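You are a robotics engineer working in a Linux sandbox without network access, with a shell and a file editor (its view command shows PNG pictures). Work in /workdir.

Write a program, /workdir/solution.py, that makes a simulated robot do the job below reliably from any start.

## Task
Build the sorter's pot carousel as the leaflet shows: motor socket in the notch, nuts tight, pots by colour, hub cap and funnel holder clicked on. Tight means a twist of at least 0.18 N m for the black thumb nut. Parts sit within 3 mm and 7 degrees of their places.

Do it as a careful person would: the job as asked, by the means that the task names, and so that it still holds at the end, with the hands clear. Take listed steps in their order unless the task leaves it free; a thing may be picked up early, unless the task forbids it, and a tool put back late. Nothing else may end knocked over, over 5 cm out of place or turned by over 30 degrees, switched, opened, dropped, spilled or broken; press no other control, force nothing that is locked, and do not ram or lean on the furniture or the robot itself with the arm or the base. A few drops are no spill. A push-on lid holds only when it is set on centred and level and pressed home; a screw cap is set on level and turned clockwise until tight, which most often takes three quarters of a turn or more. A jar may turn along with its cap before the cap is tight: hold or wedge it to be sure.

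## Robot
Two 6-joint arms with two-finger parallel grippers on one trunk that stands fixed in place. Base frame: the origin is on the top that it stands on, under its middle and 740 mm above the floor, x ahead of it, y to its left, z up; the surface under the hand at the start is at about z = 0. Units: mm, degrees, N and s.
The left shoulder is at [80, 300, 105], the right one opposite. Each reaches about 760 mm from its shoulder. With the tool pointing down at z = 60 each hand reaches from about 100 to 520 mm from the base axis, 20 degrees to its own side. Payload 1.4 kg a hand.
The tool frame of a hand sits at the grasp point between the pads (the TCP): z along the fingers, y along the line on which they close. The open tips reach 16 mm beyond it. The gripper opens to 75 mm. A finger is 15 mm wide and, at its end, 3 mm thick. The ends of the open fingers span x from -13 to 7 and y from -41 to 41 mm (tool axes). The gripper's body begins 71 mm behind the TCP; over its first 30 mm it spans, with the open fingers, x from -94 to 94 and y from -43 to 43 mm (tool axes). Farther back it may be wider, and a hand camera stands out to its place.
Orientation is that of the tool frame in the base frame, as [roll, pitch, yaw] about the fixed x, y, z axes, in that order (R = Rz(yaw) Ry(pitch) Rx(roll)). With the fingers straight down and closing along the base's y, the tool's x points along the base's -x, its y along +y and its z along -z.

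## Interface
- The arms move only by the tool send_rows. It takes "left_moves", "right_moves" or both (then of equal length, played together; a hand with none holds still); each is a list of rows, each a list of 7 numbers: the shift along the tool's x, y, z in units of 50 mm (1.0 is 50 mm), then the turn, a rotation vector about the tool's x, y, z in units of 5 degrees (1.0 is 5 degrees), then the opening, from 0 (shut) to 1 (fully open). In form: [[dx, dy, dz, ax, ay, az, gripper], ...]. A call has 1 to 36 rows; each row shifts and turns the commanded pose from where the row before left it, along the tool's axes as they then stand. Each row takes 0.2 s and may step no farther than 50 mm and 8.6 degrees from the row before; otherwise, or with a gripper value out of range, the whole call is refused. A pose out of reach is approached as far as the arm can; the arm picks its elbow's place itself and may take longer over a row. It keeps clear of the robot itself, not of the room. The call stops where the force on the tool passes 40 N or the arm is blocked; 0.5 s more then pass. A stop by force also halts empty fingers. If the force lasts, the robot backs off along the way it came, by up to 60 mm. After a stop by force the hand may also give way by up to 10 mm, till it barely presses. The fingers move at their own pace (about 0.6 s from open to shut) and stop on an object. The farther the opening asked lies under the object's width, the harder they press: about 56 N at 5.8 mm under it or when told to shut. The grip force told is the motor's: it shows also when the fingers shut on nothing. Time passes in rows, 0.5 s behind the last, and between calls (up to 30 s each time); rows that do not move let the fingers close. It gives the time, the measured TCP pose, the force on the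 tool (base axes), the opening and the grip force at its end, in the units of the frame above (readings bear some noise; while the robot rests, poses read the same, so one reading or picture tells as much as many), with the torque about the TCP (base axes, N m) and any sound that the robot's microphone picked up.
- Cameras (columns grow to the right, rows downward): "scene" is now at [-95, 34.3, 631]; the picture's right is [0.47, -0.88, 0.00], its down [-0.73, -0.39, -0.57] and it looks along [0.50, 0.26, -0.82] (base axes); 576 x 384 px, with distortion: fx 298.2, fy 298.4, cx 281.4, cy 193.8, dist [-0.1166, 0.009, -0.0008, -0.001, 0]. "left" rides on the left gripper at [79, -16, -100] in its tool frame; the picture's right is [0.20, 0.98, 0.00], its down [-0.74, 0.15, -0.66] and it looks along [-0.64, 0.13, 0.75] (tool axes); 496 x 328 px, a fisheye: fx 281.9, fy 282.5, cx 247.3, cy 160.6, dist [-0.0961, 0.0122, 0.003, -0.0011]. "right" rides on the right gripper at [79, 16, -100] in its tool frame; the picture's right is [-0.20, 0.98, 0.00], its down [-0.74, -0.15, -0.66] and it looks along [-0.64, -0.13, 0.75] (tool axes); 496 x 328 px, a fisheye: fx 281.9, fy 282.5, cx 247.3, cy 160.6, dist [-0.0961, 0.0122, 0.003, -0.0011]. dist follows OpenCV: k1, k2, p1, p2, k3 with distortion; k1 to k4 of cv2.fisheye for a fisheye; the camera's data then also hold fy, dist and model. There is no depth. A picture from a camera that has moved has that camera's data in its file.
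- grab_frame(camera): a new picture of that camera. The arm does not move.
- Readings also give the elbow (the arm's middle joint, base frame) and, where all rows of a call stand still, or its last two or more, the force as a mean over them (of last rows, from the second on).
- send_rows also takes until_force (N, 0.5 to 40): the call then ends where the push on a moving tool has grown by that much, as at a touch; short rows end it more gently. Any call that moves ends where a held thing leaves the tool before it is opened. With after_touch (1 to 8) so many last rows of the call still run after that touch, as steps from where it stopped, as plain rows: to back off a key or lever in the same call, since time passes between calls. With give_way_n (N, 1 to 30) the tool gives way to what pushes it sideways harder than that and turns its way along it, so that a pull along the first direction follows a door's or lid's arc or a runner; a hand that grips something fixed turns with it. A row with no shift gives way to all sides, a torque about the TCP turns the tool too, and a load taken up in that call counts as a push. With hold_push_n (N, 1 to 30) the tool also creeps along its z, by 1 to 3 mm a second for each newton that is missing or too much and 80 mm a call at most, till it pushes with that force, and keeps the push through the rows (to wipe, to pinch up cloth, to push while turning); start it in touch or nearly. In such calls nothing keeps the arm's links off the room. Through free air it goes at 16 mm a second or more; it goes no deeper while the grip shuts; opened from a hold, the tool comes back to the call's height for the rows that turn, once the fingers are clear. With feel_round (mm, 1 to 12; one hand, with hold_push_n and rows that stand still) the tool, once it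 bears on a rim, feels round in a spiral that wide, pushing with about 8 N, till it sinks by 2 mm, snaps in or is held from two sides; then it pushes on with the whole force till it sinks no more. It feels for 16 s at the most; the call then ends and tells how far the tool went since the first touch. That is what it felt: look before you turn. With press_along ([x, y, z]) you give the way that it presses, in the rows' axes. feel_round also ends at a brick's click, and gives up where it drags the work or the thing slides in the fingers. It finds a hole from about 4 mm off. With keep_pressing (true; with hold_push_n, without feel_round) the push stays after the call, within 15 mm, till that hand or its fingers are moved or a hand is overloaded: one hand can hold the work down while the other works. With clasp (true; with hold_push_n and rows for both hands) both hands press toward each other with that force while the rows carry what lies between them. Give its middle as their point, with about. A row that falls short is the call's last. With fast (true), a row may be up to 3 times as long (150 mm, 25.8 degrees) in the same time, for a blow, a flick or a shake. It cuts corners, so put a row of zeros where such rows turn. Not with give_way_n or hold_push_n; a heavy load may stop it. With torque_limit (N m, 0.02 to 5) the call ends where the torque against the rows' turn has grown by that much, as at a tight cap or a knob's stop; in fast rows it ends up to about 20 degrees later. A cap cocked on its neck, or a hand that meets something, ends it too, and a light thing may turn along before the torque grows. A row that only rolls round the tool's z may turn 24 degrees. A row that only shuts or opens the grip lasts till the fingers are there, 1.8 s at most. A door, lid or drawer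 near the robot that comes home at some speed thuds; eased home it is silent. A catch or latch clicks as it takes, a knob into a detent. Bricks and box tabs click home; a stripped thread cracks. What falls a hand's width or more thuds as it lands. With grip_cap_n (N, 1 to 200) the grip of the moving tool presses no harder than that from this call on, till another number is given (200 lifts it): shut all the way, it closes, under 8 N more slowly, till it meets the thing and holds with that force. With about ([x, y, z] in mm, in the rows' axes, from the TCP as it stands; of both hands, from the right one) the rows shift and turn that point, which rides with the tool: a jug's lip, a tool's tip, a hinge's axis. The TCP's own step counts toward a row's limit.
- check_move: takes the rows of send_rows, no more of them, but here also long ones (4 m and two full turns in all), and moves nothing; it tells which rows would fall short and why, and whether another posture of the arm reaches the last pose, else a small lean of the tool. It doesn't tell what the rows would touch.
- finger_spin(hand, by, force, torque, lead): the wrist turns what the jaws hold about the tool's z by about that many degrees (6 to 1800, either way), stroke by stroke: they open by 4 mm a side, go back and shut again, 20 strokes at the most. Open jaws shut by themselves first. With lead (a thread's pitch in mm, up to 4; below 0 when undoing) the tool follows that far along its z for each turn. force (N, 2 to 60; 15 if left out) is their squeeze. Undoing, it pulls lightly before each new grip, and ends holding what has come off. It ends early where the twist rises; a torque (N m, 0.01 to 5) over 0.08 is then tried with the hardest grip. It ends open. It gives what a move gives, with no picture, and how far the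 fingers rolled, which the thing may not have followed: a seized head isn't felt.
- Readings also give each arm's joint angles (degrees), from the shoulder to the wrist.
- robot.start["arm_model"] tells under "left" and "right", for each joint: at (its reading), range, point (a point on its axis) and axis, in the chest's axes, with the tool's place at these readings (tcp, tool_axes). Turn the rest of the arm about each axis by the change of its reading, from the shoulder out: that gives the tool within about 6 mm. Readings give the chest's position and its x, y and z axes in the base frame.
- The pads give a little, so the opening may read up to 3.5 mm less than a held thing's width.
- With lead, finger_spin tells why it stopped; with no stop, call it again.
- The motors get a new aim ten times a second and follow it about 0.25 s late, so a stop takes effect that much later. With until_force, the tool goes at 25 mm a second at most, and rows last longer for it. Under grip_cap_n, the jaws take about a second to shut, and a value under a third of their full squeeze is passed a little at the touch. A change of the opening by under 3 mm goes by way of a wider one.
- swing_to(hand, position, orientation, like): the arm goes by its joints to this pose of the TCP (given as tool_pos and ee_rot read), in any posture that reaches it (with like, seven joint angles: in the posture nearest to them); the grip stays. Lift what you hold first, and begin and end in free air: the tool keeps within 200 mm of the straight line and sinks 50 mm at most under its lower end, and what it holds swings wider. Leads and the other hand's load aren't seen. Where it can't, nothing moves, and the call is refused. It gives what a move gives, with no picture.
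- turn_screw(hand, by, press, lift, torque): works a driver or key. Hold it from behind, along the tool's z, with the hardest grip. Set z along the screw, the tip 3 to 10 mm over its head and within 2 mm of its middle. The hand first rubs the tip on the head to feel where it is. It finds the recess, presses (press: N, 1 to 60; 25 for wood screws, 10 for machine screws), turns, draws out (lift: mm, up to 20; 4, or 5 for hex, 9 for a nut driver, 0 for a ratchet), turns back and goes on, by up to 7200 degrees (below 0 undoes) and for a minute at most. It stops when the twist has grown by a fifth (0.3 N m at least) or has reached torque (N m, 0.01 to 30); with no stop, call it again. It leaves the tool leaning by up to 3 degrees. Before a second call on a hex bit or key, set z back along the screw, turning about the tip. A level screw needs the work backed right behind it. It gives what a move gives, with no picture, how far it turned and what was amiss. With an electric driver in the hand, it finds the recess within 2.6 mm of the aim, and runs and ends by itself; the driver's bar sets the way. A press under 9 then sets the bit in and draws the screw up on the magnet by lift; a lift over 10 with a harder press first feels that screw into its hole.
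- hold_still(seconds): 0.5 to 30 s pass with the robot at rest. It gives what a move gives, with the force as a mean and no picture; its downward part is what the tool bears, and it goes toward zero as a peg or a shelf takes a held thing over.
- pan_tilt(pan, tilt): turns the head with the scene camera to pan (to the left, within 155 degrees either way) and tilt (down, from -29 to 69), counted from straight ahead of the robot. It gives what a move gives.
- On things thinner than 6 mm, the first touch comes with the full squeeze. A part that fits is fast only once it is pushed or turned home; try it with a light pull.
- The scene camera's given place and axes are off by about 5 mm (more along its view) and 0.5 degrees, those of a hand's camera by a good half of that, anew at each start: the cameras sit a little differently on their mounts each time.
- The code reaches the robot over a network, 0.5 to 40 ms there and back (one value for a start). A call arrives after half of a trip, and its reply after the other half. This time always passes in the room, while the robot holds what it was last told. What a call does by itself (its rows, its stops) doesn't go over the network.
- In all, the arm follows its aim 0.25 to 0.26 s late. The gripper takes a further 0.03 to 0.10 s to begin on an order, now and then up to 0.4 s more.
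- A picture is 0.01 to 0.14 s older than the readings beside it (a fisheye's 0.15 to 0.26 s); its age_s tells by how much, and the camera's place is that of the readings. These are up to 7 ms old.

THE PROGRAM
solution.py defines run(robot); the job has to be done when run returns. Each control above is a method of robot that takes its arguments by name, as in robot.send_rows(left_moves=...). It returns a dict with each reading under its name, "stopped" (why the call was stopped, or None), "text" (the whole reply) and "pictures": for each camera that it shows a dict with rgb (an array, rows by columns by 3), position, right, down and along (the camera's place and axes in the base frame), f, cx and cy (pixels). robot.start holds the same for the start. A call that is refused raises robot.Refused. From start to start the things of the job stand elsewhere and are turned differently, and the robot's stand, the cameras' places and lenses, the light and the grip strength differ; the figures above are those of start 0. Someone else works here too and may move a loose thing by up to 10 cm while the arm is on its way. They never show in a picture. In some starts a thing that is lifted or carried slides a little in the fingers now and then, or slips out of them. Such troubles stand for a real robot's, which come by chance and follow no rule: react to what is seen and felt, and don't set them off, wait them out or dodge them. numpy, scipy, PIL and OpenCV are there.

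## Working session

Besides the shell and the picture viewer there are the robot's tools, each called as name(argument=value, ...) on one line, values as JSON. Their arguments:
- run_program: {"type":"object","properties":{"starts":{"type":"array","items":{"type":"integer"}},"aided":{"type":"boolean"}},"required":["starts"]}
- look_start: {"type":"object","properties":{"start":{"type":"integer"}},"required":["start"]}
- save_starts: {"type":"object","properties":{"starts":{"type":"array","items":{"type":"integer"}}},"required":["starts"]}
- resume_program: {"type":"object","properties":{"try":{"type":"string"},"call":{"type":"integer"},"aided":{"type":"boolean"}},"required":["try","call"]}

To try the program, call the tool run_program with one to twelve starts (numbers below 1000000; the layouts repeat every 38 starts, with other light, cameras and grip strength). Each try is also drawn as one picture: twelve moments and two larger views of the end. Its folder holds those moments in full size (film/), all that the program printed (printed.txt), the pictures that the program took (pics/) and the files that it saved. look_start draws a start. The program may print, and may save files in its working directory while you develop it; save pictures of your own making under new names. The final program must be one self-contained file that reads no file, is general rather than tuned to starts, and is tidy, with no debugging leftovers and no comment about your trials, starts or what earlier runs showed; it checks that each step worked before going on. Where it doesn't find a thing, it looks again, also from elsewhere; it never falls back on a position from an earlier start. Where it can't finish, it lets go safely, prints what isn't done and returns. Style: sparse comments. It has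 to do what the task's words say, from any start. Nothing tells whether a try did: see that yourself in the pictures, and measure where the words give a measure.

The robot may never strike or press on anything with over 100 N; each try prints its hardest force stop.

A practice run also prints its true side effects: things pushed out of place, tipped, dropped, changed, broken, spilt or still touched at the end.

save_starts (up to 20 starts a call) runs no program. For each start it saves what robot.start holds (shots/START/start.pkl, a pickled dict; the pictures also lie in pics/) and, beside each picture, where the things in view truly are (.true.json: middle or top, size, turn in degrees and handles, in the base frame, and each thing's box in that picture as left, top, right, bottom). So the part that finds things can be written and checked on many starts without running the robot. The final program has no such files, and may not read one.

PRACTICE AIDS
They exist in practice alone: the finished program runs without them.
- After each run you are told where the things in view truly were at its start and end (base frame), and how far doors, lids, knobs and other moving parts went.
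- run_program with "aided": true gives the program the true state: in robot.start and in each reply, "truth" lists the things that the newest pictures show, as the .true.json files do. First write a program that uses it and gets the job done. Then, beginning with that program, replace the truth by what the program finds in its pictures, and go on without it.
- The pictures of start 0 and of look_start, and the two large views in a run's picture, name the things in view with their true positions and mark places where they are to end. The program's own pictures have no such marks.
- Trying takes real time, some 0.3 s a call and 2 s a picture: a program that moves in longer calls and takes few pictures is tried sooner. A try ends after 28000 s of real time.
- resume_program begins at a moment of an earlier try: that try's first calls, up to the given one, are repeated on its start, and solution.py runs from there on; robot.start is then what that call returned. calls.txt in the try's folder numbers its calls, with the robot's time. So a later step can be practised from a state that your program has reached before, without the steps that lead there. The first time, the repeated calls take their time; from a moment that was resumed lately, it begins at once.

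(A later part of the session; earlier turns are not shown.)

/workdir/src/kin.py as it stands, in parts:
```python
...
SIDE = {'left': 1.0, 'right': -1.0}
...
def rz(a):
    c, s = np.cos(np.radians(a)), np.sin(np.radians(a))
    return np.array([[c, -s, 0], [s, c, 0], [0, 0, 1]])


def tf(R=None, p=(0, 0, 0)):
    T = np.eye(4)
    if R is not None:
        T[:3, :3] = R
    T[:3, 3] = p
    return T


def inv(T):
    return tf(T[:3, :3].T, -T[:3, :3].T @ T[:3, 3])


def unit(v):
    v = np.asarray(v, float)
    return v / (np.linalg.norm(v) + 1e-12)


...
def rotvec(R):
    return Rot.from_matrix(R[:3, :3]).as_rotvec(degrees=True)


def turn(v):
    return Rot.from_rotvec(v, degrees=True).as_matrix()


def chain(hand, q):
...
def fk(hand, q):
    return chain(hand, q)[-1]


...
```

View /workdir/view/a.png

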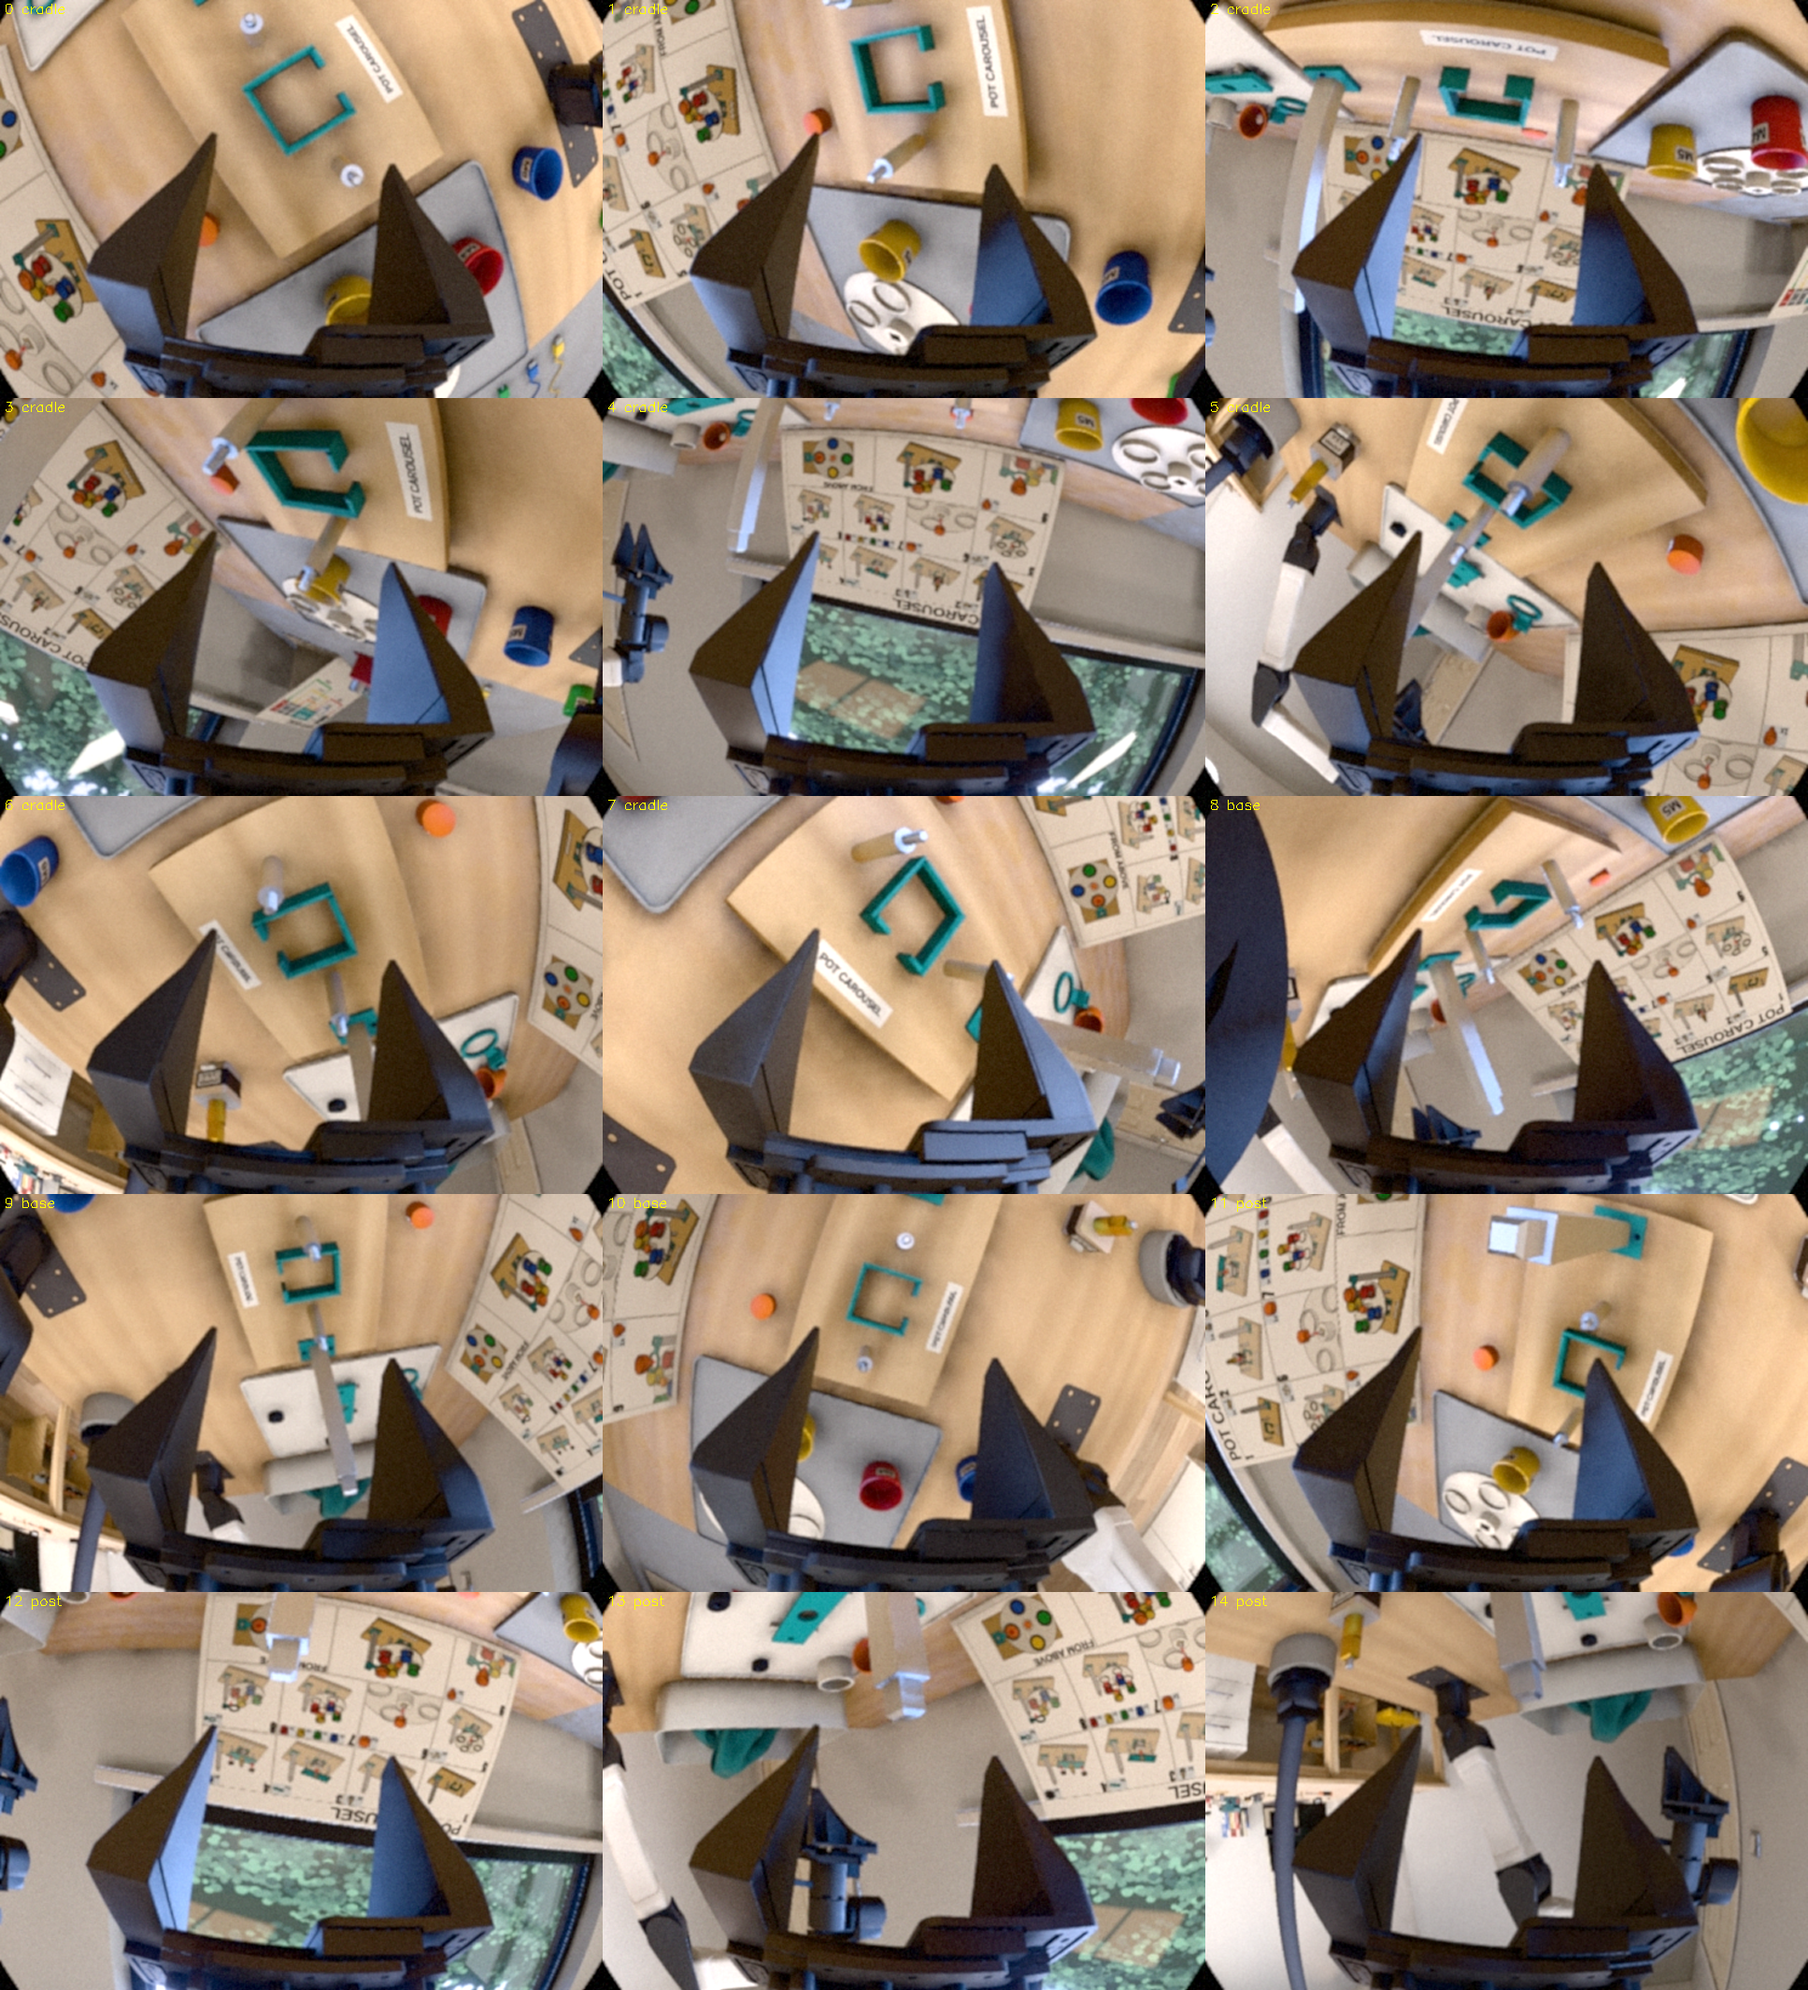

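View /workdir/view/b.png

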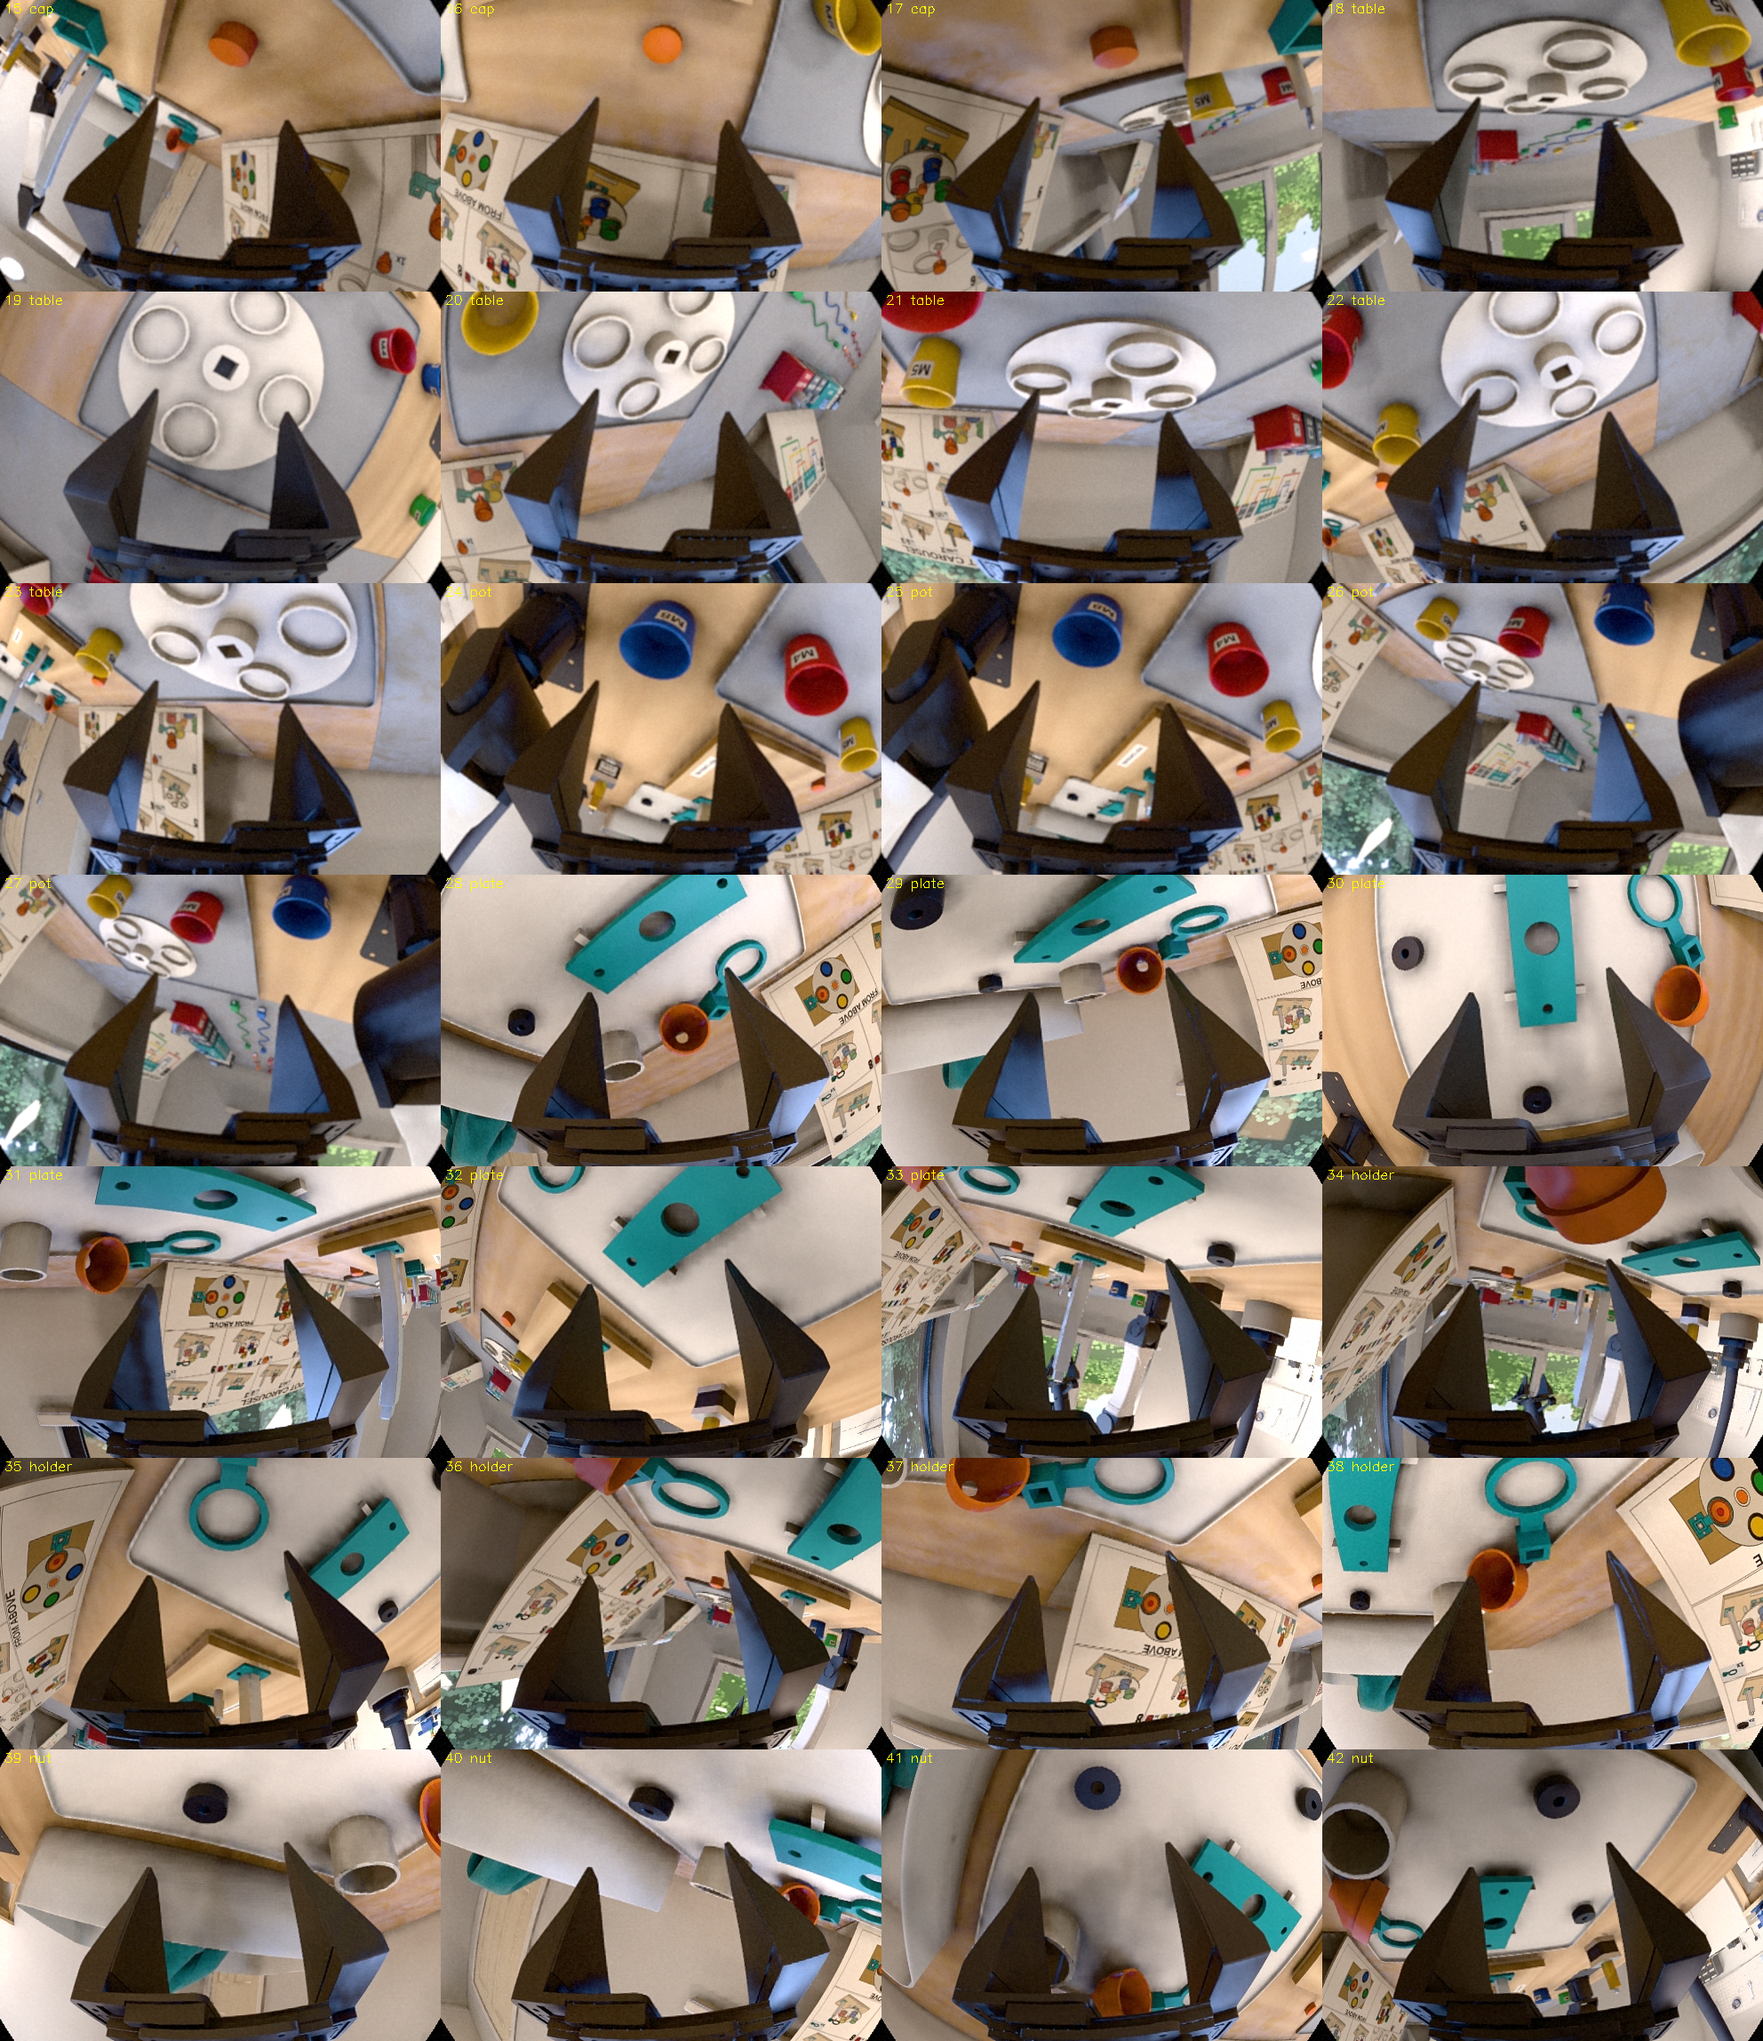

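```bash
cd /workdir && cat > src/cam.py <<'E'


class Picture:
    def __init__(self, data):
        self.rgb = np.ascontiguousarray(data['rgb'])
        self.h, self.w = self.rgb.shape[:2]
        self.f = np.array([data['f'], data.get('fy', data['f'])], float)
        self.c = np.array([data['cx'], data['cy']], float)
        self.dist = np.array(data.get('dist', np.zeros(5)), float)
        self.fisheye = data.get('model') == 'fisheye'
        u, _, vt = np.linalg.svd(np.array([data['right'], data['down'], data['along']], float).T)
        self.T = tf(u @ vt, data['position'])

    def pixels(self, P):
        """Pixels of points given in the camera's own axes."""
        x, y, z = P[..., 0], P[..., 1], P[..., 2]
        k = self.dist
        if self.fisheye:
            r = np.hypot(x, y) + 1e-9
            t = np.arctan2(r, z)
            s = np.minimum(t, 1.45) ** 2
            g = t * (1 + s * (k[0] + s * (k[1] + s * (k[2] + s * k[3])))) / r
            return np.stack([x * g, y * g], -1) * self.f + self.c
        z = np.maximum(z, 1e-3)
        x, y = x / z, y / z
        s = np.minimum(x * x + y * y, 3.0)
        g = 1 + s * (k[0] + s * (k[1] + s * k[4]))
        return np.stack([x * g + 2 * k[2] * x * y + k[3] * (s + 2 * x * x),
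                         y * g + 2 * k[3] * x * y + k[2] * (s + 2 * y * y)], -1) * self.f + self.c

    def project(self, P):
        return self.pixels((np.asarray(P, float) - self.T[:3, 3]) @ self.T[:3, :3])

    def rays(self, uv):
        """Unit rays through pixels, in the camera's own axes."""
        m = (np.asarray(uv, float) - self.c) / self.f
        v = m.copy()
        for _ in range(12):
            r = np.linalg.norm(v, axis=-1, keepdims=True) + 1e-9
            d = np.concatenate([v / r * np.sin(r), np.cos(r)] if self.fisheye else [v, np.ones_like(r)], -1)
            v = v + m - (self.pixels(d) - self.c) / self.f
        return d / np.linalg.norm(d, axis=-1, keepdims=True)

    def on_level(self, uv, z):
        d = self.rays(uv) @ self.T[:3, :3].T
        return self.T[:3, 3] + d * ((z - self.T[2, 3]) / np.minimum(d[..., 2], -1e-3))[..., None]
E
cat > tools/common.py <<'E'
import sys,pickle,cv2,json,time
exec(open('/workdir/src/kin.py').read());exec(open('/workdir/src/cam.py').read())
from scipy.optimize import least_squares
np.set_printoptions(precision=2,suppress=True,linewidth=170)
def dT(x): return tf(turn(x[3:]),x[:3])
def vec(T): return np.r_[T[:3,3],rotvec(T)]
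CORN=np.array([[a,b,c] for a in(-.5,.5) for b in(-.5,.5) for c in(-.5,.5)])
def toolT(r,h): return tf(Rot.from_euler('xyz',r[h+'_ee_rot'],degrees=True).as_matrix(),r[h+'_tool_pos'])
E
cat > tools/pnp.py <<'E'
from common import *
L=pickle.load(open('runs/006_start7/d7.pkl','rb'))['log']
print(L[0]['truth'][:3]);print([t for t in L[28]['truth'] if 'funnel' in t['name'] or 'tray' in t['name']])
for i,e in enumerate(L):
    p=Picture(e['pic']);T0=p.T.copy()
    th=[t for t in e['truth'] if 'box' in t and 'size' in t and t['tilt']==0 and max(t['size'])<200]
    def f(x):
        p.T=T0@dT(x);out=[]
        for t in th:
            uv=p.project(CORN*t['size']@rz(t['yaw']).T+t['centre'])
            b=np.array(t['box']);ok=(np.abs(b-[248,164]*2)<300)
            out.append((np.r_[uv.min(0),uv.max(0)]-b)*ok)
        return np.r_[np.concatenate(out),x/30]
    if len(th)<2: continue
    r=least_squares(f,np.zeros(6),loss='soft_l1');f(r.x)
    h=e['cam']
    if h!='scene':
        Tt=toolT(e['r'],h);E=p.T@inv(T0)@Tt
        print(i,h,len(th),'rms %.2f'%np.sqrt((r.fun**2).mean()),'tcp err',E[:3,3]-Tt[:3,3],'rot',rotvec(E[:3,:3]@Tt[:3,:3].T))
    else: print(i,r.x,np.sqrt((r.fun**2).mean()))
E
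python3 tools/pnp.py
```

```text
[{'name': 'carousel base', 'centre': [312.0, 158.0, 94.0], 'size': [220.0, 140.0, 187.0], 'yaw': -90.0, 'tilt': 0, 'foot_top_z': [0.0, 187.0]}, {'name': 'stepper motor', 'centre': [144.0, 36.0, 49.0], 'size': [42.0, 49.0, 97.0], 'yaw': 174.0, 'tilt': 0, 'foot_top_z': [0.0, 97.0]}, {'name': 'motor plate', 'centre': [342.0, -98.0, 15.0], 'size': [124.0, 42.0, 6.0], 'yaw': -90.0, 'tilt': 0, 'foot_top_z': [12.0, 18.0]}]
[{'name': 'feed funnel', 'centre': [463.0, -152.0, 24.0], 'size': [48.0, 48.0, 46.0], 'yaw': 58.0, 'tilt': 73, 'foot_top_z': [-10.0, 58.0]}, {'name': 'funnel holder', 'centre': [450.0, -80.0, 14.0], 'size': [91.0, 54.0, 20.0], 'yaw': -60.0, 'tilt': 0, 'foot_top_z': [4.0, 24.0]}, {'name': 'white motor tray', 'centre': [350.0, -133.0, 20.0], 'size': [290.0, 280.0, 40.0], 'yaw': -90.0, 'tilt': 0, 'foot_top_z': [0.0, 40.0]}]
```

```bash
cd /workdir && cat > tools/sfm.py <<'E'
from common import *
from scipy.sparse import lil_matrix
import itertools
L=pickle.load(open(sys.argv[1],'rb'))['log']
P=[Picture(e['pic']) for e in L]
masks={}
for h in SIDE:
    ims=[p.rgb.max(2)/np.percentile(p.rgb,90) for p,e in zip(P,L) if e['cam']==h]
    if ims:
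        m=(np.percentile(ims,60,axis=0)<0.42).astype(np.uint8);m=cv2.morphologyEx(m,cv2.MORPH_CLOSE,np.ones((25,25),np.uint8))
        masks[h]=cv2.dilate(m,np.ones((13,13),np.uint8))==0
sift=cv2.SIFT_create(contrastThreshold=0.015)
F=[]
planes=[np.array([0,0,1.]),np.array([-.89,0,.45])]
for p,e in zip(P,L):
    g=cv2.cvtColor(p.rgb,cv2.COLOR_RGB2GRAY).astype(np.float32);g=(np.clip(g/np.percentile(g,99),0,1)*255).astype(np.uint8)
    M=masks.get(e['cam'],np.ones(g.shape,bool)).astype(np.uint8);UV=[];DS=[]
    for O,A,B,w,hh in [((-50,750,8),(0,-1,0),(1,0,0),1150,620),((515,400,0),(0,-1,0),(.454,0,.891),520,320)]:
        s=0.8;u,v=np.meshgrid(np.arange(int(w/s))*s,np.arange(int(hh/s))*s)
        X=np.array(O)+u[...,None]*np.array(A)+v[...,None]*np.array(B)
        uv=p.project(X).astype(np.float32)
        J=np.maximum(np.linalg.norm(np.gradient(uv,axis=0),axis=-1),1e-3)*np.linalg.norm(np.gradient(uv,axis=1),axis=-1)
        m=cv2.remap(M,uv[...,0],uv[...,1],cv2.INTER_NEAREST)*(J>0.2)*(((X-p.T[:3,3])@p.T[:3,2])>0)
        if m.sum()<2000: continue
        k,d=sift.detectAndCompute(cv2.remap(g,uv[...,0],uv[...,1],cv2.INTER_CUBIC),cv2.erode(m.astype(np.uint8),np.ones((7,7),np.uint8)))
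        if not k: continue
        xy=np.array([a.pt for a in k])-.25;ok=np.array([a.size<14 for a in k])
        X=np.array(O)+xy[:,:1]*s*np.array(A)+xy[:,1:]*s*np.array(B)
        UV.append(np.c_[p.project(X),X][ok]);DS.append(d[ok])
    F.append((np.vstack(UV),np.vstack(DS)) if UV else None)
print([0 if f is None else len(f[0]) for f in F])
bf=cv2.BFMatcher();pairs=[]
for i,j in itertools.combinations(range(len(P)),2):
    if F[i] is None or F[j] is None or min(len(F[i][0]),len(F[j][0]))<5: continue
    m=[(a.queryIdx,a.trainIdx) for a,b in bf.knnMatch(F[i][1],F[j][1],k=2) if a.distance<.75*b.distance]
    if len(m)<8: continue
    m=np.array(m);a,b=F[i][0][m[:,0]],F[j][0][m[:,1]];ok=np.linalg.norm(a[:,2:]-b[:,2:],axis=1)<70
    if ok.sum()>=8: pairs.append((i,j,P[i].rays(a[ok,:2]),P[j].rays(b[ok,:2])))
print(len(pairs),sum(len(p[2]) for p in pairs))
pickle.dump(pairs,open('view/pairs.pkl','wb'))
E
time python3 tools/sfm.py runs/006_start7/d7.pkl
cat > tools/sfm2.py <<'E'
from common import *
from scipy.sparse import lil_matrix
L=pickle.load(open(sys.argv[1],'rb'))['log'];P=[Picture(e['pic']) for e in L];pairs=pickle.load(open('view/pairs.pkl','rb'))
n=len(P)
def res(Ti,Tj,a,b):
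    a=a@Ti[:3,:3].T;b=b@Tj[:3,:3].T;t=unit(Tj[:3,3]-Ti[:3,3]);na=np.cross(t,a);nb=np.cross(t,b)
    return (na*b).sum(1)/np.sqrt((na**2).sum(1)+(nb**2).sum(1))*282
X=np.zeros((n,6))
for sc in [20,10,6,4,3,2,1.5,1,1,.7,.5,.5,.5,.5,.5]:
    Ts=[p.T@dT(x) for p,x in zip(P,X)];Td=[[p.T@dT(x+np.eye(6)[k]*1e-3) for k in range(6)] for p,x in zip(P,X)]
    W=np.tile([1/100]*3+[1/9]*3,n);H=np.diag(W);g=W*X.ravel();cnt=np.zeros(n);al=[]
    for i,j,a,b in pairs:
        r=res(Ts[i],Ts[j],a,b);J=np.array([res(T,Ts[j],a,b)-r for T in Td[i]]+[res(Ts[i],T,a,b)-r for T in Td[j]]).T/1e-3
        w=1/(1+(r/sc)**2)**2/max(sc,.5)**2;ix=np.r_[i*6:i*6+6,j*6:j*6+6]
        H[np.ix_(ix,ix)]+=J.T@(J*w[:,None]);g[ix]+=J.T@(w*r);cnt[[i,j]]+=(np.abs(r)<1).sum();al.append(r)
    X-=np.linalg.solve(H,g).reshape(n,6)
print(np.median(np.abs(np.concatenate(al))))
for i,e in enumerate(L):
    h=e['cam']
    if h=='scene': print(X[i],cnt[i]);continue
    Tt=toolT(e['r'],h);E=P[i].T@dT(X[i])@inv(P[i].T)@Tt
    print(i,h,int(cnt[i]),'tcp',E[:3,3]-Tt[:3,3],'rot',rotvec(E[:3,:3]@Tt[:3,:3].T),'tool',rotvec(inv(Tt)@E))
pickle.dump((X,cnt),open('view/sfmX.pkl','wb'))
E
python3 tools/sfm2.py runs/006_start7/d7.pkl
```

```text
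[960, 930, 467, 660, 179, 567, 507, 445, 356, 423, 681, 1046, 823, 739, 49, 342, 823, 448, 198, 385, 465, 353, 474, 494, 306, 362, 328, 260, 1399, 865, 409, 1065, 566, 495, 687, 827, 920, 858, 679, 253, 582, 273, 467, 27]
340 12074
0.21339579511827217
0 left 648 tcp [ 6.4  -1.46  7.24] rot [1.14 2.31 1.66] tool [-1.45  0.7  -2.61]
1 left 1262 tcp [ 0.44  0.16 -3.52] rot [-1.01  2.7   1.74] tool [-2.01  0.92 -2.54]
2 left 596 tcp [-2.01  6.1  -9.8 ] rot [-0.19  1.71  1.69] tool [-0.92  1.65 -1.5 ]
3 left 1090 tcp [ 2.93  2.61 -2.84] rot [0.61 0.17 1.6 ] tool [-1.21 -0.92 -0.81]
4 left 517 tcp [ -4.04   4.56 -13.01] rot [-0.53  2.58  0.51] tool [ 0.33  2.26 -1.42]
5 left 549 tcp [-0.38  3.66  3.33] rot [1.09 3.11 1.13] tool [ 1.35  1.18 -2.98]
6 left 290 tcp [-0.4   9.66 -0.26] rot [1.22 1.52 2.11] tool [ 1.86  0.25 -2.17]
7 left 313 tcp [ 4.84 13.9  -5.32] rot [ 0.65 -0.13  0.95] tool [ 0.72  0.89 -0.18]
8 left 407 tcp [-2.66  6.16 -1.84] rot [0.11 2.69 1.69] tool [ 1.42  2.11 -1.91]
9 left 812 tcp [-3.85  7.07 -2.88] rot [0.35 2.45 1.78] tool [ 1.89 -0.02 -2.39]
10 left 805 tcp [ 2.41 -0.61  1.24] rot [0.12 2.9  1.69] tool [-2.1  -0.5  -2.57]
11 left 1002 tcp [ 0.43  4.26 -5.01] rot [0.24 2.16 1.63] tool [-2.08 -0.82 -1.55]
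12 left 1357 tcp [-3.92  3.49 -9.86] rot [0.8  0.93 1.38] tool [-1.47  1.05 -0.39]
13 left 1014 tcp [ -6.13   5.93 -11.22] rot [1.46 2.67 1.53] tool [ 0.69  2.87 -1.69]
14 left 0 tcp [-0.  0. -0.] rot [0. 0. 0.] tool [-0. -0. -0.]
15 left 64 tcp [-0.73  3.64  0.97] rot [ 0.47  1.77 -0.05] tool [ 1.16  0.68 -1.25]
16 left 519 tcp [-0.14 -2.25  6.76] rot [0.97 2.5  2.27] tool [-0.65  2.25 -2.62]
17 left 330 tcp [ 6.4  -2.68  2.56] rot [0.62 0.04 1.39] tool [-1.21 -0.05 -0.91]
18 left 0 tcp [ 0. -0.  0.] rot [-0. -0.  0.] tool [ 0.  0. -0.]
19 left 10 tcp [-1.49 -8.32 -4.81] rot [-0.75  1.22 -0.2 ] tool [-1.34  0.41 -0.36]
20 left 204 tcp [ 4.04 -5.21  0.28] rot [-0.74  0.25  1.13] tool [ 0.55  0.94 -0.85]
21 left 515 tcp [  4.49 -10.64  -6.4 ] rot [-3.24  0.9   1.42] tool [ 1.68  1.53 -2.86]
22 left 177 tcp [ 6.5  -2.03 -5.38] rot [-3.08  1.59  0.46] tool [ 3.21 -0.35 -1.35]
23 left 216 tcp [ 5.59 -3.62  4.44] rot [-2.59  3.02  0.98] tool [ 2.82  0.33 -2.95]
24 left 73 tcp [4.46 7.21 2.41] rot [0.37 1.9  1.84] tool [ 1.2   0.07 -2.39]
25 left 172 tcp [0.37 4.61 1.11] rot [0.3  2.45 1.59] tool [ 1.84  0.36 -2.25]
26 left 385 tcp [ 1.65  1.21 -4.11] rot [ 0.32 -0.05  1.61] tool [-1.05 -0.58 -1.12]
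27 left 254 tcp [ 2.8   0.79 -4.97] rot [-0.23  0.41  1.79] tool [-1.31 -0.04 -1.31]
28 right 765 tcp [-1.04 -2.01  0.33] rot [ 0.34 -2.87  1.27] tool [-1.96 -2.09 -1.3 ]
29 right 608 tcp [-4.3   1.54  0.92] rot [ 0.56 -1.6   1.41] tool [-2.05 -0.8   0.07]
30 right 24 tcp [-0.74 -2.95  7.49] rot [ 1.55 -0.27  0.76] tool [-0.15  1.6  -0.69]
31 right 809 tcp [-3.41  1.57  4.95] rot [-0.04 -3.38  0.88] tool [ 1.05 -2.66 -2.01]
32 right 208 tcp [-6.27  5.87  3.82] rot [ 1.28 -3.54  1.62] tool [ 3.1   1.49 -2.22]
33 right 372 tcp [-6.54  1.4   1.66] rot [ 0.43 -4.66  0.63] tool [ 2.16  1.27 -4.  ]
34 right 322 tcp [-5.05 -2.53  1.59] rot [ 0.68 -4.21  0.86] tool [ 2.04  0.89 -3.74]
35 right 615 tcp [-6.48  4.24 -1.81] rot [ 1.19 -2.48  1.68] tool [ 2.47  0.9  -1.87]
36 right 689 tcp [-4.93  0.87  5.82] rot [ 0.15 -3.96  1.03] tool [ 2.34 -0.87 -3.25]
37 right 447 tcp [0.01 0.12 1.76] rot [ 0.44 -2.96  1.35] tool [ 0.7  -2.91 -1.36]
38 right 226 tcp [-1.74 -3.07  1.44] rot [ 0.29 -2.11  0.97] tool [-2.08 -1.07 -0.04]
39 right 9 tcp [-2.38 -2.53 -1.84] rot [ 1.2  -0.49 -0.27] tool [-0.83  0.93  0.45]
40 right 485 tcp [-5.73 -0.59  0.63] rot [ 0.52 -0.6   0.58] tool [-0.76 -0.57  0.25]
41 right 19 tcp [-0.77 -4.08  5.7 ] rot [-1.52 -1.04  1.41] tool [ 2.2   0.05 -0.75]
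42 right 209 tcp [-3.7   2.14 -3.56] rot [ 1.2  -3.57  1.81] tool [ 3.    0.98 -2.74]
[0. 0. 0. 0. 0. 0.] 0.0
real	0m17.833s
user	0m19.947s
sys	0m1.847s
```

```bash
cd /workdir && cat >> tools/common.py <<'E'
def torques(h,q,load=0.):
    C=chain(h,q);s=SIDE[h];ax=[-s*C[0][:3,2],C[1][:3,1],C[2][:3,1],C[3][:3,1],-s*C[4][:3,0],-s*C[5][:3,2]]
    ms=[(1,1.47,(0,0,132)),(2,.98,(-54,0,121)),(3,.47,(0,0,55)),(4,.40,(0,0,0)),(5,.65,(0,0,70)),(5,.08,(110,-16*s,65)),(6,load,(0,0,0))]
    t=np.zeros(6)
    for k,m,c in ms:
        p=C[k][:3,:3]@c+C[k][:3,3]
        for j in range(min(k+1,6)): t[j]+=ax[j]@np.cross(p-C[j][:3,3],[0,0,-9.81e-3*m])
    return t
def qread(r,h):
    q=np.delete(r[h+'_joint angles'],2);return q
E
cat > tools/kfit.py <<'E'
from common import *
D=pickle.load(open(sys.argv[1],'rb'));L=D['log'];P=[Picture(e['pic']) for e in L];pairs=pickle.load(open('view/pairs.pkl','rb'))
X,cnt=pickle.load(open('view/sfmX.pkl','rb'))
def res(Ti,Tj,a,b):
    a=a@Ti[:3,:3].T;b=b@Tj[:3,:3].T;t=unit(Tj[:3,3]-Ti[:3,3]);na=np.cross(t,a);nb=np.cross(t,b)
    return (na*b).sum(1)/np.sqrt((na**2).sum(1)+(nb**2).sum(1))*282
Ts=[p.T@dT(x) for p,x in zip(P,X)];pp=[]
for i,j,a,b in pairs:
    ok=np.abs(res(Ts[i],Ts[j],a,b))<.8
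    if ok.sum()>6 and min(cnt[i],cnt[j])>60: k=np.flatnonzero(ok)[::max(1,ok.sum()//20)];pp.append((i,j,a[k],b[k]))
I=np.concatenate([[i]*len(a) for i,j,a,b in pp]);J=np.concatenate([[j]*len(a) for i,j,a,b in pp]);A=np.vstack([p[2] for p in pp]);B=np.vstack([p[3] for p in pp])
def allres(T):
    T=np.array(T);a=np.einsum('nij,nj->ni',T[I,:3,:3],A);b=np.einsum('nij,nj->ni',T[J,:3,:3],B);t=T[J,:3,3]-T[I,:3,3];t/=np.linalg.norm(t,axis=1)[:,None]
    na=np.cross(t,a);nb=np.cross(t,b);return (na*b).sum(1)/np.sqrt((na**2).sum(1)+(nb**2).sum(1))*282
print('sfm',allres(Ts).std())
L=[e for e in L if e['cam']!='scene']
Q=[qread(e['r'],e['cam']) for e in L];TAU=[torques(e['cam'],q) for e,q in zip(L,Q)]
print('tau range',np.min(TAU,0),np.max(TAU,0))
DIR=[];prev={}
for e,q in zip(L,Q):
    mv=[m for m in D['moves'] if m[1]==e['cam'] and m[4]['time']<=e['r']['time']];DIR.append(np.sign(mv[-1][3]-mv[-2][3]))
ERR=[e['qc'][e['cam']]-q for e,q in zip(L,Q)]
M=[inv(fk(e['cam'],q))@p.T for e,q,p in zip(L,Q,P)]
def run(use):
    sig=dict(off=[2]*6,cam=[3,3,3,.4,.4,.4],comp=[1]*6,back=[1]*6,dirn=[1]*6,base=[3,3,3,1,1,1],err=[1]*6,gain=[.03]*6,sin=[1]*6,cos=[1]*6)
    S=np.array([[sig[k] for k in use]]*2,float)
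    def poses(x):
        x=x.reshape(S.shape);T=[]
        for e,q,t,d,m,er in zip(L,Q,TAU,DIR,M,ERR):
            h=e['cam'];v=dict(zip(use,x[int(h=='right')]));g=lambda k:v.get(k,np.zeros(6))
            qq=q+g('off')+g('comp')*t+g('back')*np.tanh(t/.05)+g('dirn')*d+g('err')*er+g('gain')*(q-[0,0,90,45,90,0])+g('sin')*np.sin(np.radians(q))+g('cos')*np.cos(np.radians(q))
            O=tf(None,(60,300*SIDE[h],0));T.append(O@dT(g('base'))@inv(O)@fk(h,qq)@m@dT(g('cam')))
        return T
    r=least_squares(lambda x:np.r_[allres(poses(x)),x/S.ravel()],np.zeros(S.size),loss='soft_l1',max_nfev=12)
    print(use,'rms',allres(poses(r.x)).std(),np.median(np.abs(allres(poses(r.x)))))
    for k,u in enumerate(use): print('   ',u,r.x.reshape(S.shape)[0,k],r.x.reshape(S.shape)[1,k])
    return poses(r.x)
run(['off','cam']);run(['off','cam','comp']);T=run(['off','cam','comp','back']);run(['off','cam','comp','back','dirn']);run(['off','cam','comp','back','base','gain'])
pickle.dump(T,open('view/kT.pkl','wb'))
E
time python3 tools/kfit.py runs/006_start7/d7.pkl
```

```text
sfm 0.27907829983301824
tau range [ 0.   -2.06  4.56 -0.57 -0.35 -0.05] [ 0.   10.93  6.19  1.28  0.32  0.05]
['off', 'cam'] rms 1.1319076238266945 0.6054962674500095
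    off [-2.7   0.82 -0.41  3.14 -0.25  3.14] [ 2.29  1.24 -2.32 -0.41  0.52 -1.28]
    cam [-1.19  3.59 -6.06  0.3   0.11  0.28] [ 0.74  2.05  2.84  0.42  0.34 -0.64]
['off', 'cam', 'comp'] rms 0.9659907345446785 0.49911850629887916
    off [-2.27  0.81 -0.56  2.83 -0.24  2.98] [ 2.05 -0.1   1.46 -0.59  0.71 -2.44]
    cam [-0.86  0.52 -4.27  0.07  0.1   0.15] [ 3.34  0.26  4.26  0.22 -0.4   0.03]
    comp [ 0.   -0.01  0.01  0.46  0.19 -3.85] [-0.    0.09 -0.62  1.43  0.84  0.74]
['off', 'cam', 'comp', 'back'] rms 0.900995124941586 0.4655944503021206
    off [-2.33  0.74 -0.02  2.78 -0.24  2.85] [ 2.34  0.05 -0.66 -1.39  0.66 -1.83]
    cam [-0.92  0.21 -3.97  0.07  0.15  0.05] [ 1.47 -1.57  6.5  -0.11 -0.13 -0.31]
    comp [-0.    0.   -0.07  0.55 -0.27 -2.51] [ 0.    0.06 -0.06  1.18  4.61  0.05]
    back [-0.    0.05 -0.01  0.08  0.18 -0.1 ] [-0.    0.01 -0.16 -0.36 -0.65 -0.2 ]
['off', 'cam', 'comp', 'back', 'dirn'] rms 0.7825599244294791 0.38767241886591874
    off [-2.48  0.65  0.39  2.33 -0.15  2.85] [ 2.61  0.62 -0.62 -0.61  0.44 -0.98]
    cam [-1.18  0.77 -3.67  0.2   0.18  0.08] [ 0.11  1.05  2.12  0.19  0.11 -0.79]
    comp [ 0.    0.01 -0.13  0.65  0.3  -0.02] [-0.    0.04 -0.13  0.71  0.98  0.01]
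    back [-0.    0.18  0.37  0.14  0.24 -0.39] [ 0.    0.61 -0.61 -0.29  0.06  0.24]
    dirn [-0.14 -0.13 -0.13 -0.12 -0.   -0.32] [-0.21  0.02  0.04  0.05  0.02  0.1 ]
['off', 'cam', 'comp', 'back', 'base', 'gain'] rms 2.8836836327373954 1.6822494583142973
    off [-0.01  0.02  0.02  0.02 -0.01  0.25] [ 0.01 -0.02 -0.01 -0.01 -0.07 -0.11]
    cam [-0.02  0.   -0.01  0.02 -0.04 -0.31] [-0.    0.   -0.   -0.02 -0.04 -0.17]
    comp [ 0.    0.1   0.15  0.04 -0.   -0.  ] [ 0.   -0.13 -0.09 -0.01  0.   -0.  ]
    back [ 0.    0.07  0.02 -0.01  0.02 -0.02] [ 0.   -0.02 -0.01 -0.03 -0.02 -0.02]
    base [ 0.    0.   -0.    0.01  0.02  0.01] [-0.   -0.    0.    0.01 -0.02  0.01]
    gain [-0.02 -0.08 -0.04 -0.02  0.01 -0.  ] [ 0.01  0.02 -0.01  0.01 -0.    0.02]
real	0m15.915s
user	0m21.027s
sys	0m0.181s
```

```bash
cd /workdir && python3 - <<'E'
s=open('tools/kfit.py').read()
s=s.replace("max_nfev=12","max_nfev=15,x_scale=S.ravel()")
s=s[:s.index("run(['off','cam']);")]
s=s.replace("gain=[.03]*6,","gain=[.03]*6,sin2=[1]*6,cos2=[1]*6,").replace("+g('sin')*","+g('sin2')*np.sin(np.radians(2*q))+g('cos2')*np.cos(np.radians(2*q))+g('sin')*")
s+='''
b=['off','cam','comp','back','dirn']
for ex in (['base'],['gain'],['err'],['sin','cos'],['sin2','cos2'],['base','sin','cos','sin2','cos2']): T=run(b+ex)
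pickle.dump(T,open('view/kT.pkl','wb'))
'''
open('tools/kfit.py','w').write(s)
E
time python3 tools/kfit.py runs/006_start7/d7.pkl
```

```text
sfm 0.27907829983301824
tau range [ 0.   -2.06  4.56 -0.57 -0.35 -0.05] [ 0.   10.93  6.19  1.28  0.32  0.05]
['off', 'cam', 'comp', 'back', 'dirn', 'base'] rms 0.7317223458535874 0.3776331587614844
    off [-2.11  0.79  0.58  2.33 -0.16  2.77] [ 2.23  0.43 -2.57 -0.57  0.65 -1.95]
    cam [-1.53  1.8  -3.86  0.29  0.25  0.03] [ 2.14 -0.62  6.26 -0.02 -0.38 -0.19]
    comp [ 0.    0.02 -0.11  0.63  0.22  0.09] [-0.    0.03  0.11  0.84  3.64  0.04]
    back [ 0.    0.18  0.14  0.13  0.27 -0.4 ] [-0.    0.11 -0.43 -0.3  -0.52 -0.26]
    dirn [-0.15 -0.13 -0.13 -0.12 -0.01 -0.35] [-0.18  0.08  0.17  0.17 -0.1   0.04]
    base [ 0.65  0.11  1.04 -0.7  -0.16  0.39] [-0.65 -0.11 -1.04 -0.69  0.16  0.4 ]
['off', 'cam', 'comp', 'back', 'dirn', 'gain'] rms 0.688692880121129 0.3537295432636389
    off [-2.21  1.04  1.07  1.44 -0.11  2.85] [ 1.83 -0.35 -1.68 -1.73  0.65 -1.68]
    cam [-1.41  1.5  -4.04  0.3   0.2   0.11] [ 1.55 -1.11  7.62  0.13 -0.34 -0.43]
    comp [ 0.   -0.18 -0.05  1.01  0.06 -0.  ] [-0.   -0.04  0.48  0.41  0.33 -0.  ]
    back [-0.    0.15  0.27  0.1   0.18 -0.43] [ 0.   -0.09 -0.42 -0.52 -0.33 -0.05]
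    dirn [-0.14 -0.13 -0.13 -0.13  0.   -0.32] [-0.25 -0.15 -0.21 -0.04 -0.05  0.17]
    gain [ 0.01  0.03  0.    0.01 -0.    0.  ] [ 0.03  0.02  0.   -0.01 -0.02 -0.01]
['off', 'cam', 'comp', 'back', 'dirn', 'err'] rms 0.6907108725398728 0.3757853453532465
    off [-1.92  0.59  0.6   2.44 -0.17  2.88] [ 2.08 -0.38 -0.23 -0.58  0.43 -1.54]
    cam [-1.33  1.06 -4.55  0.2   0.21  0.11] [ 1.38  0.55  1.75  0.2  -0.14 -0.26]
    comp [-0.   -0.02 -0.19  0.66  0.15 -0.01] [-0.    0.11 -0.12  0.6   0.39 -0.01]
    back [-0.    0.32  0.15  0.13  0.17 -0.29] [ 0.   -0.09 -0.06 -0.22 -0.09 -0.13]
    dirn [-0.18 -0.14 -0.1  -0.1  -0.11 -0.3 ] [-0.05  0.   -0.17 -0.14 -0.2   0.17]
    err [ 0.13  0.17 -0.04 -0.11  0.3   0.18] [-0.59 -0.12 -0.02 -0.28  0.28  0.02]
['off', 'cam', 'comp', 'back', 'dirn', 'sin', 'cos'] rms 0.731726296882124 0.3701959430802648
    off [-2.38  0.4   0.56  2.2  -0.09  2.81] [ 2.23  0.08 -0.37 -0.83  0.52 -1.64]
    cam [-1.25  1.11 -4.24  0.21  0.18  0.08] [ 1.34  0.74  2.9   0.14 -0.2  -0.31]
    comp [-0.    0.03 -0.12  0.76 -0.05 -0.02] [-0.    0.1  -0.03  0.21  0.45  0.01]
    back [ 0.    0.21  0.14  0.11  0.17 -0.38] [ 0.    0.02 -0.09 -0.16 -0.01  0.16]
    dirn [-0.15 -0.12 -0.12 -0.12  0.   -0.36] [-0.25 -0.03  0.04  0.04 -0.    0.08]
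    sin [ 0.22  0.1   0.3   0.07 -0.05  0.05] [ 0.66 -0.03 -0.6  -0.04 -0.11  0.  ]
    cos [ 0.07 -0.3  -0.31 -0.32  0.2  -0.05] [-0.17 -0.07  0.01  0.3   0.59 -0.02]
['off', 'cam', 'comp', 'back', 'dirn', 'sin2', 'cos2'] rms 0.762032509911615 0.39437253964351016
    off [-1.77  0.47  0.43  1.95 -0.14  2.74] [ 1.91 -0.47 -0.13 -0.15  0.37 -1.69]
    cam [-0.65  0.37 -3.22  0.09  0.09 -0.02] [ 0.94  0.52  1.04  0.05 -0.04 -0.17]
    comp [-0.    0.02 -0.04  0.67  0.09 -0.03] [ 0.    0.1  -0.07  0.09  0.2   0.01]
    back [ 0.    0.2   0.11  0.12  0.11 -0.43] [-0.   -0.12 -0.03 -0.1   0.31  0.15]
    dirn [-0.1  -0.1  -0.12 -0.14  0.04 -0.28] [-0.27 -0.06  0.05 -0.06  0.01  0.06]
    sin2 [ 0.04 -0.07 -0.2  -0.21  0.25  0.19] [0.26 0.11 0.18 0.31 0.22 0.25]
    cos2 [ 0.18 -0.36 -0.28  0.06  0.02  0.02] [-0.25 -0.08  0.19  0.13  0.23  0.22]
['off', 'cam', 'comp', 'back', 'dirn', 'base', 'sin', 'cos', 'sin2', 'cos2'] rms 0.5964824818912211 0.3187199286301401
    off [-1.8  -0.03  0.59  2.31 -0.1   2.92] [ 2.28 -1.34 -0.61 -1.11  0.64 -2.12]
    cam [-1.34  1.12 -3.97  0.2   0.16  0.07] [ 1.31  1.61  4.87  0.18 -0.15 -0.29]
    comp [-0.    0.03 -0.13  0.66  0.17 -0.04] [0.   0.08 0.11 0.29 0.7  0.01]
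    back [ 0.    0.26  0.15  0.11  0.17 -0.43] [-0.   -0.33 -0.15 -0.29 -0.46  0.15]
    dirn [-0.15 -0.1  -0.13 -0.14  0.02 -0.3 ] [-0.08 -0.27 -0.27 -0.18  0.02  0.04]
    base [ 0.87  0.4   0.65 -0.44 -0.46  0.45] [-0.87 -0.4  -0.65 -0.32  0.46  0.56]
    sin [ 0.25  0.16  0.27  0.41  0.01 -0.02] [ 0.16  0.18 -0.28 -0.22  0.15 -0.32]
    cos [-0.29  0.52  0.28  0.05  0.21 -0.2 ] [ 0.15 -0.16  0.26  0.13  0.88 -0.03]
    sin2 [ 0.06 -0.09 -0.33 -0.38  0.07  0.12] [-0.59  0.62 -0.14  0.51  0.08  0.77]
    cos2 [ 0.28 -0.49 -0.01  0.29  0.15  0.13] [-0.53  0.33  0.62  0.2   0.22  0.11]
real	0m33.242s
user	0m43.805s
sys	0m0.182s
```

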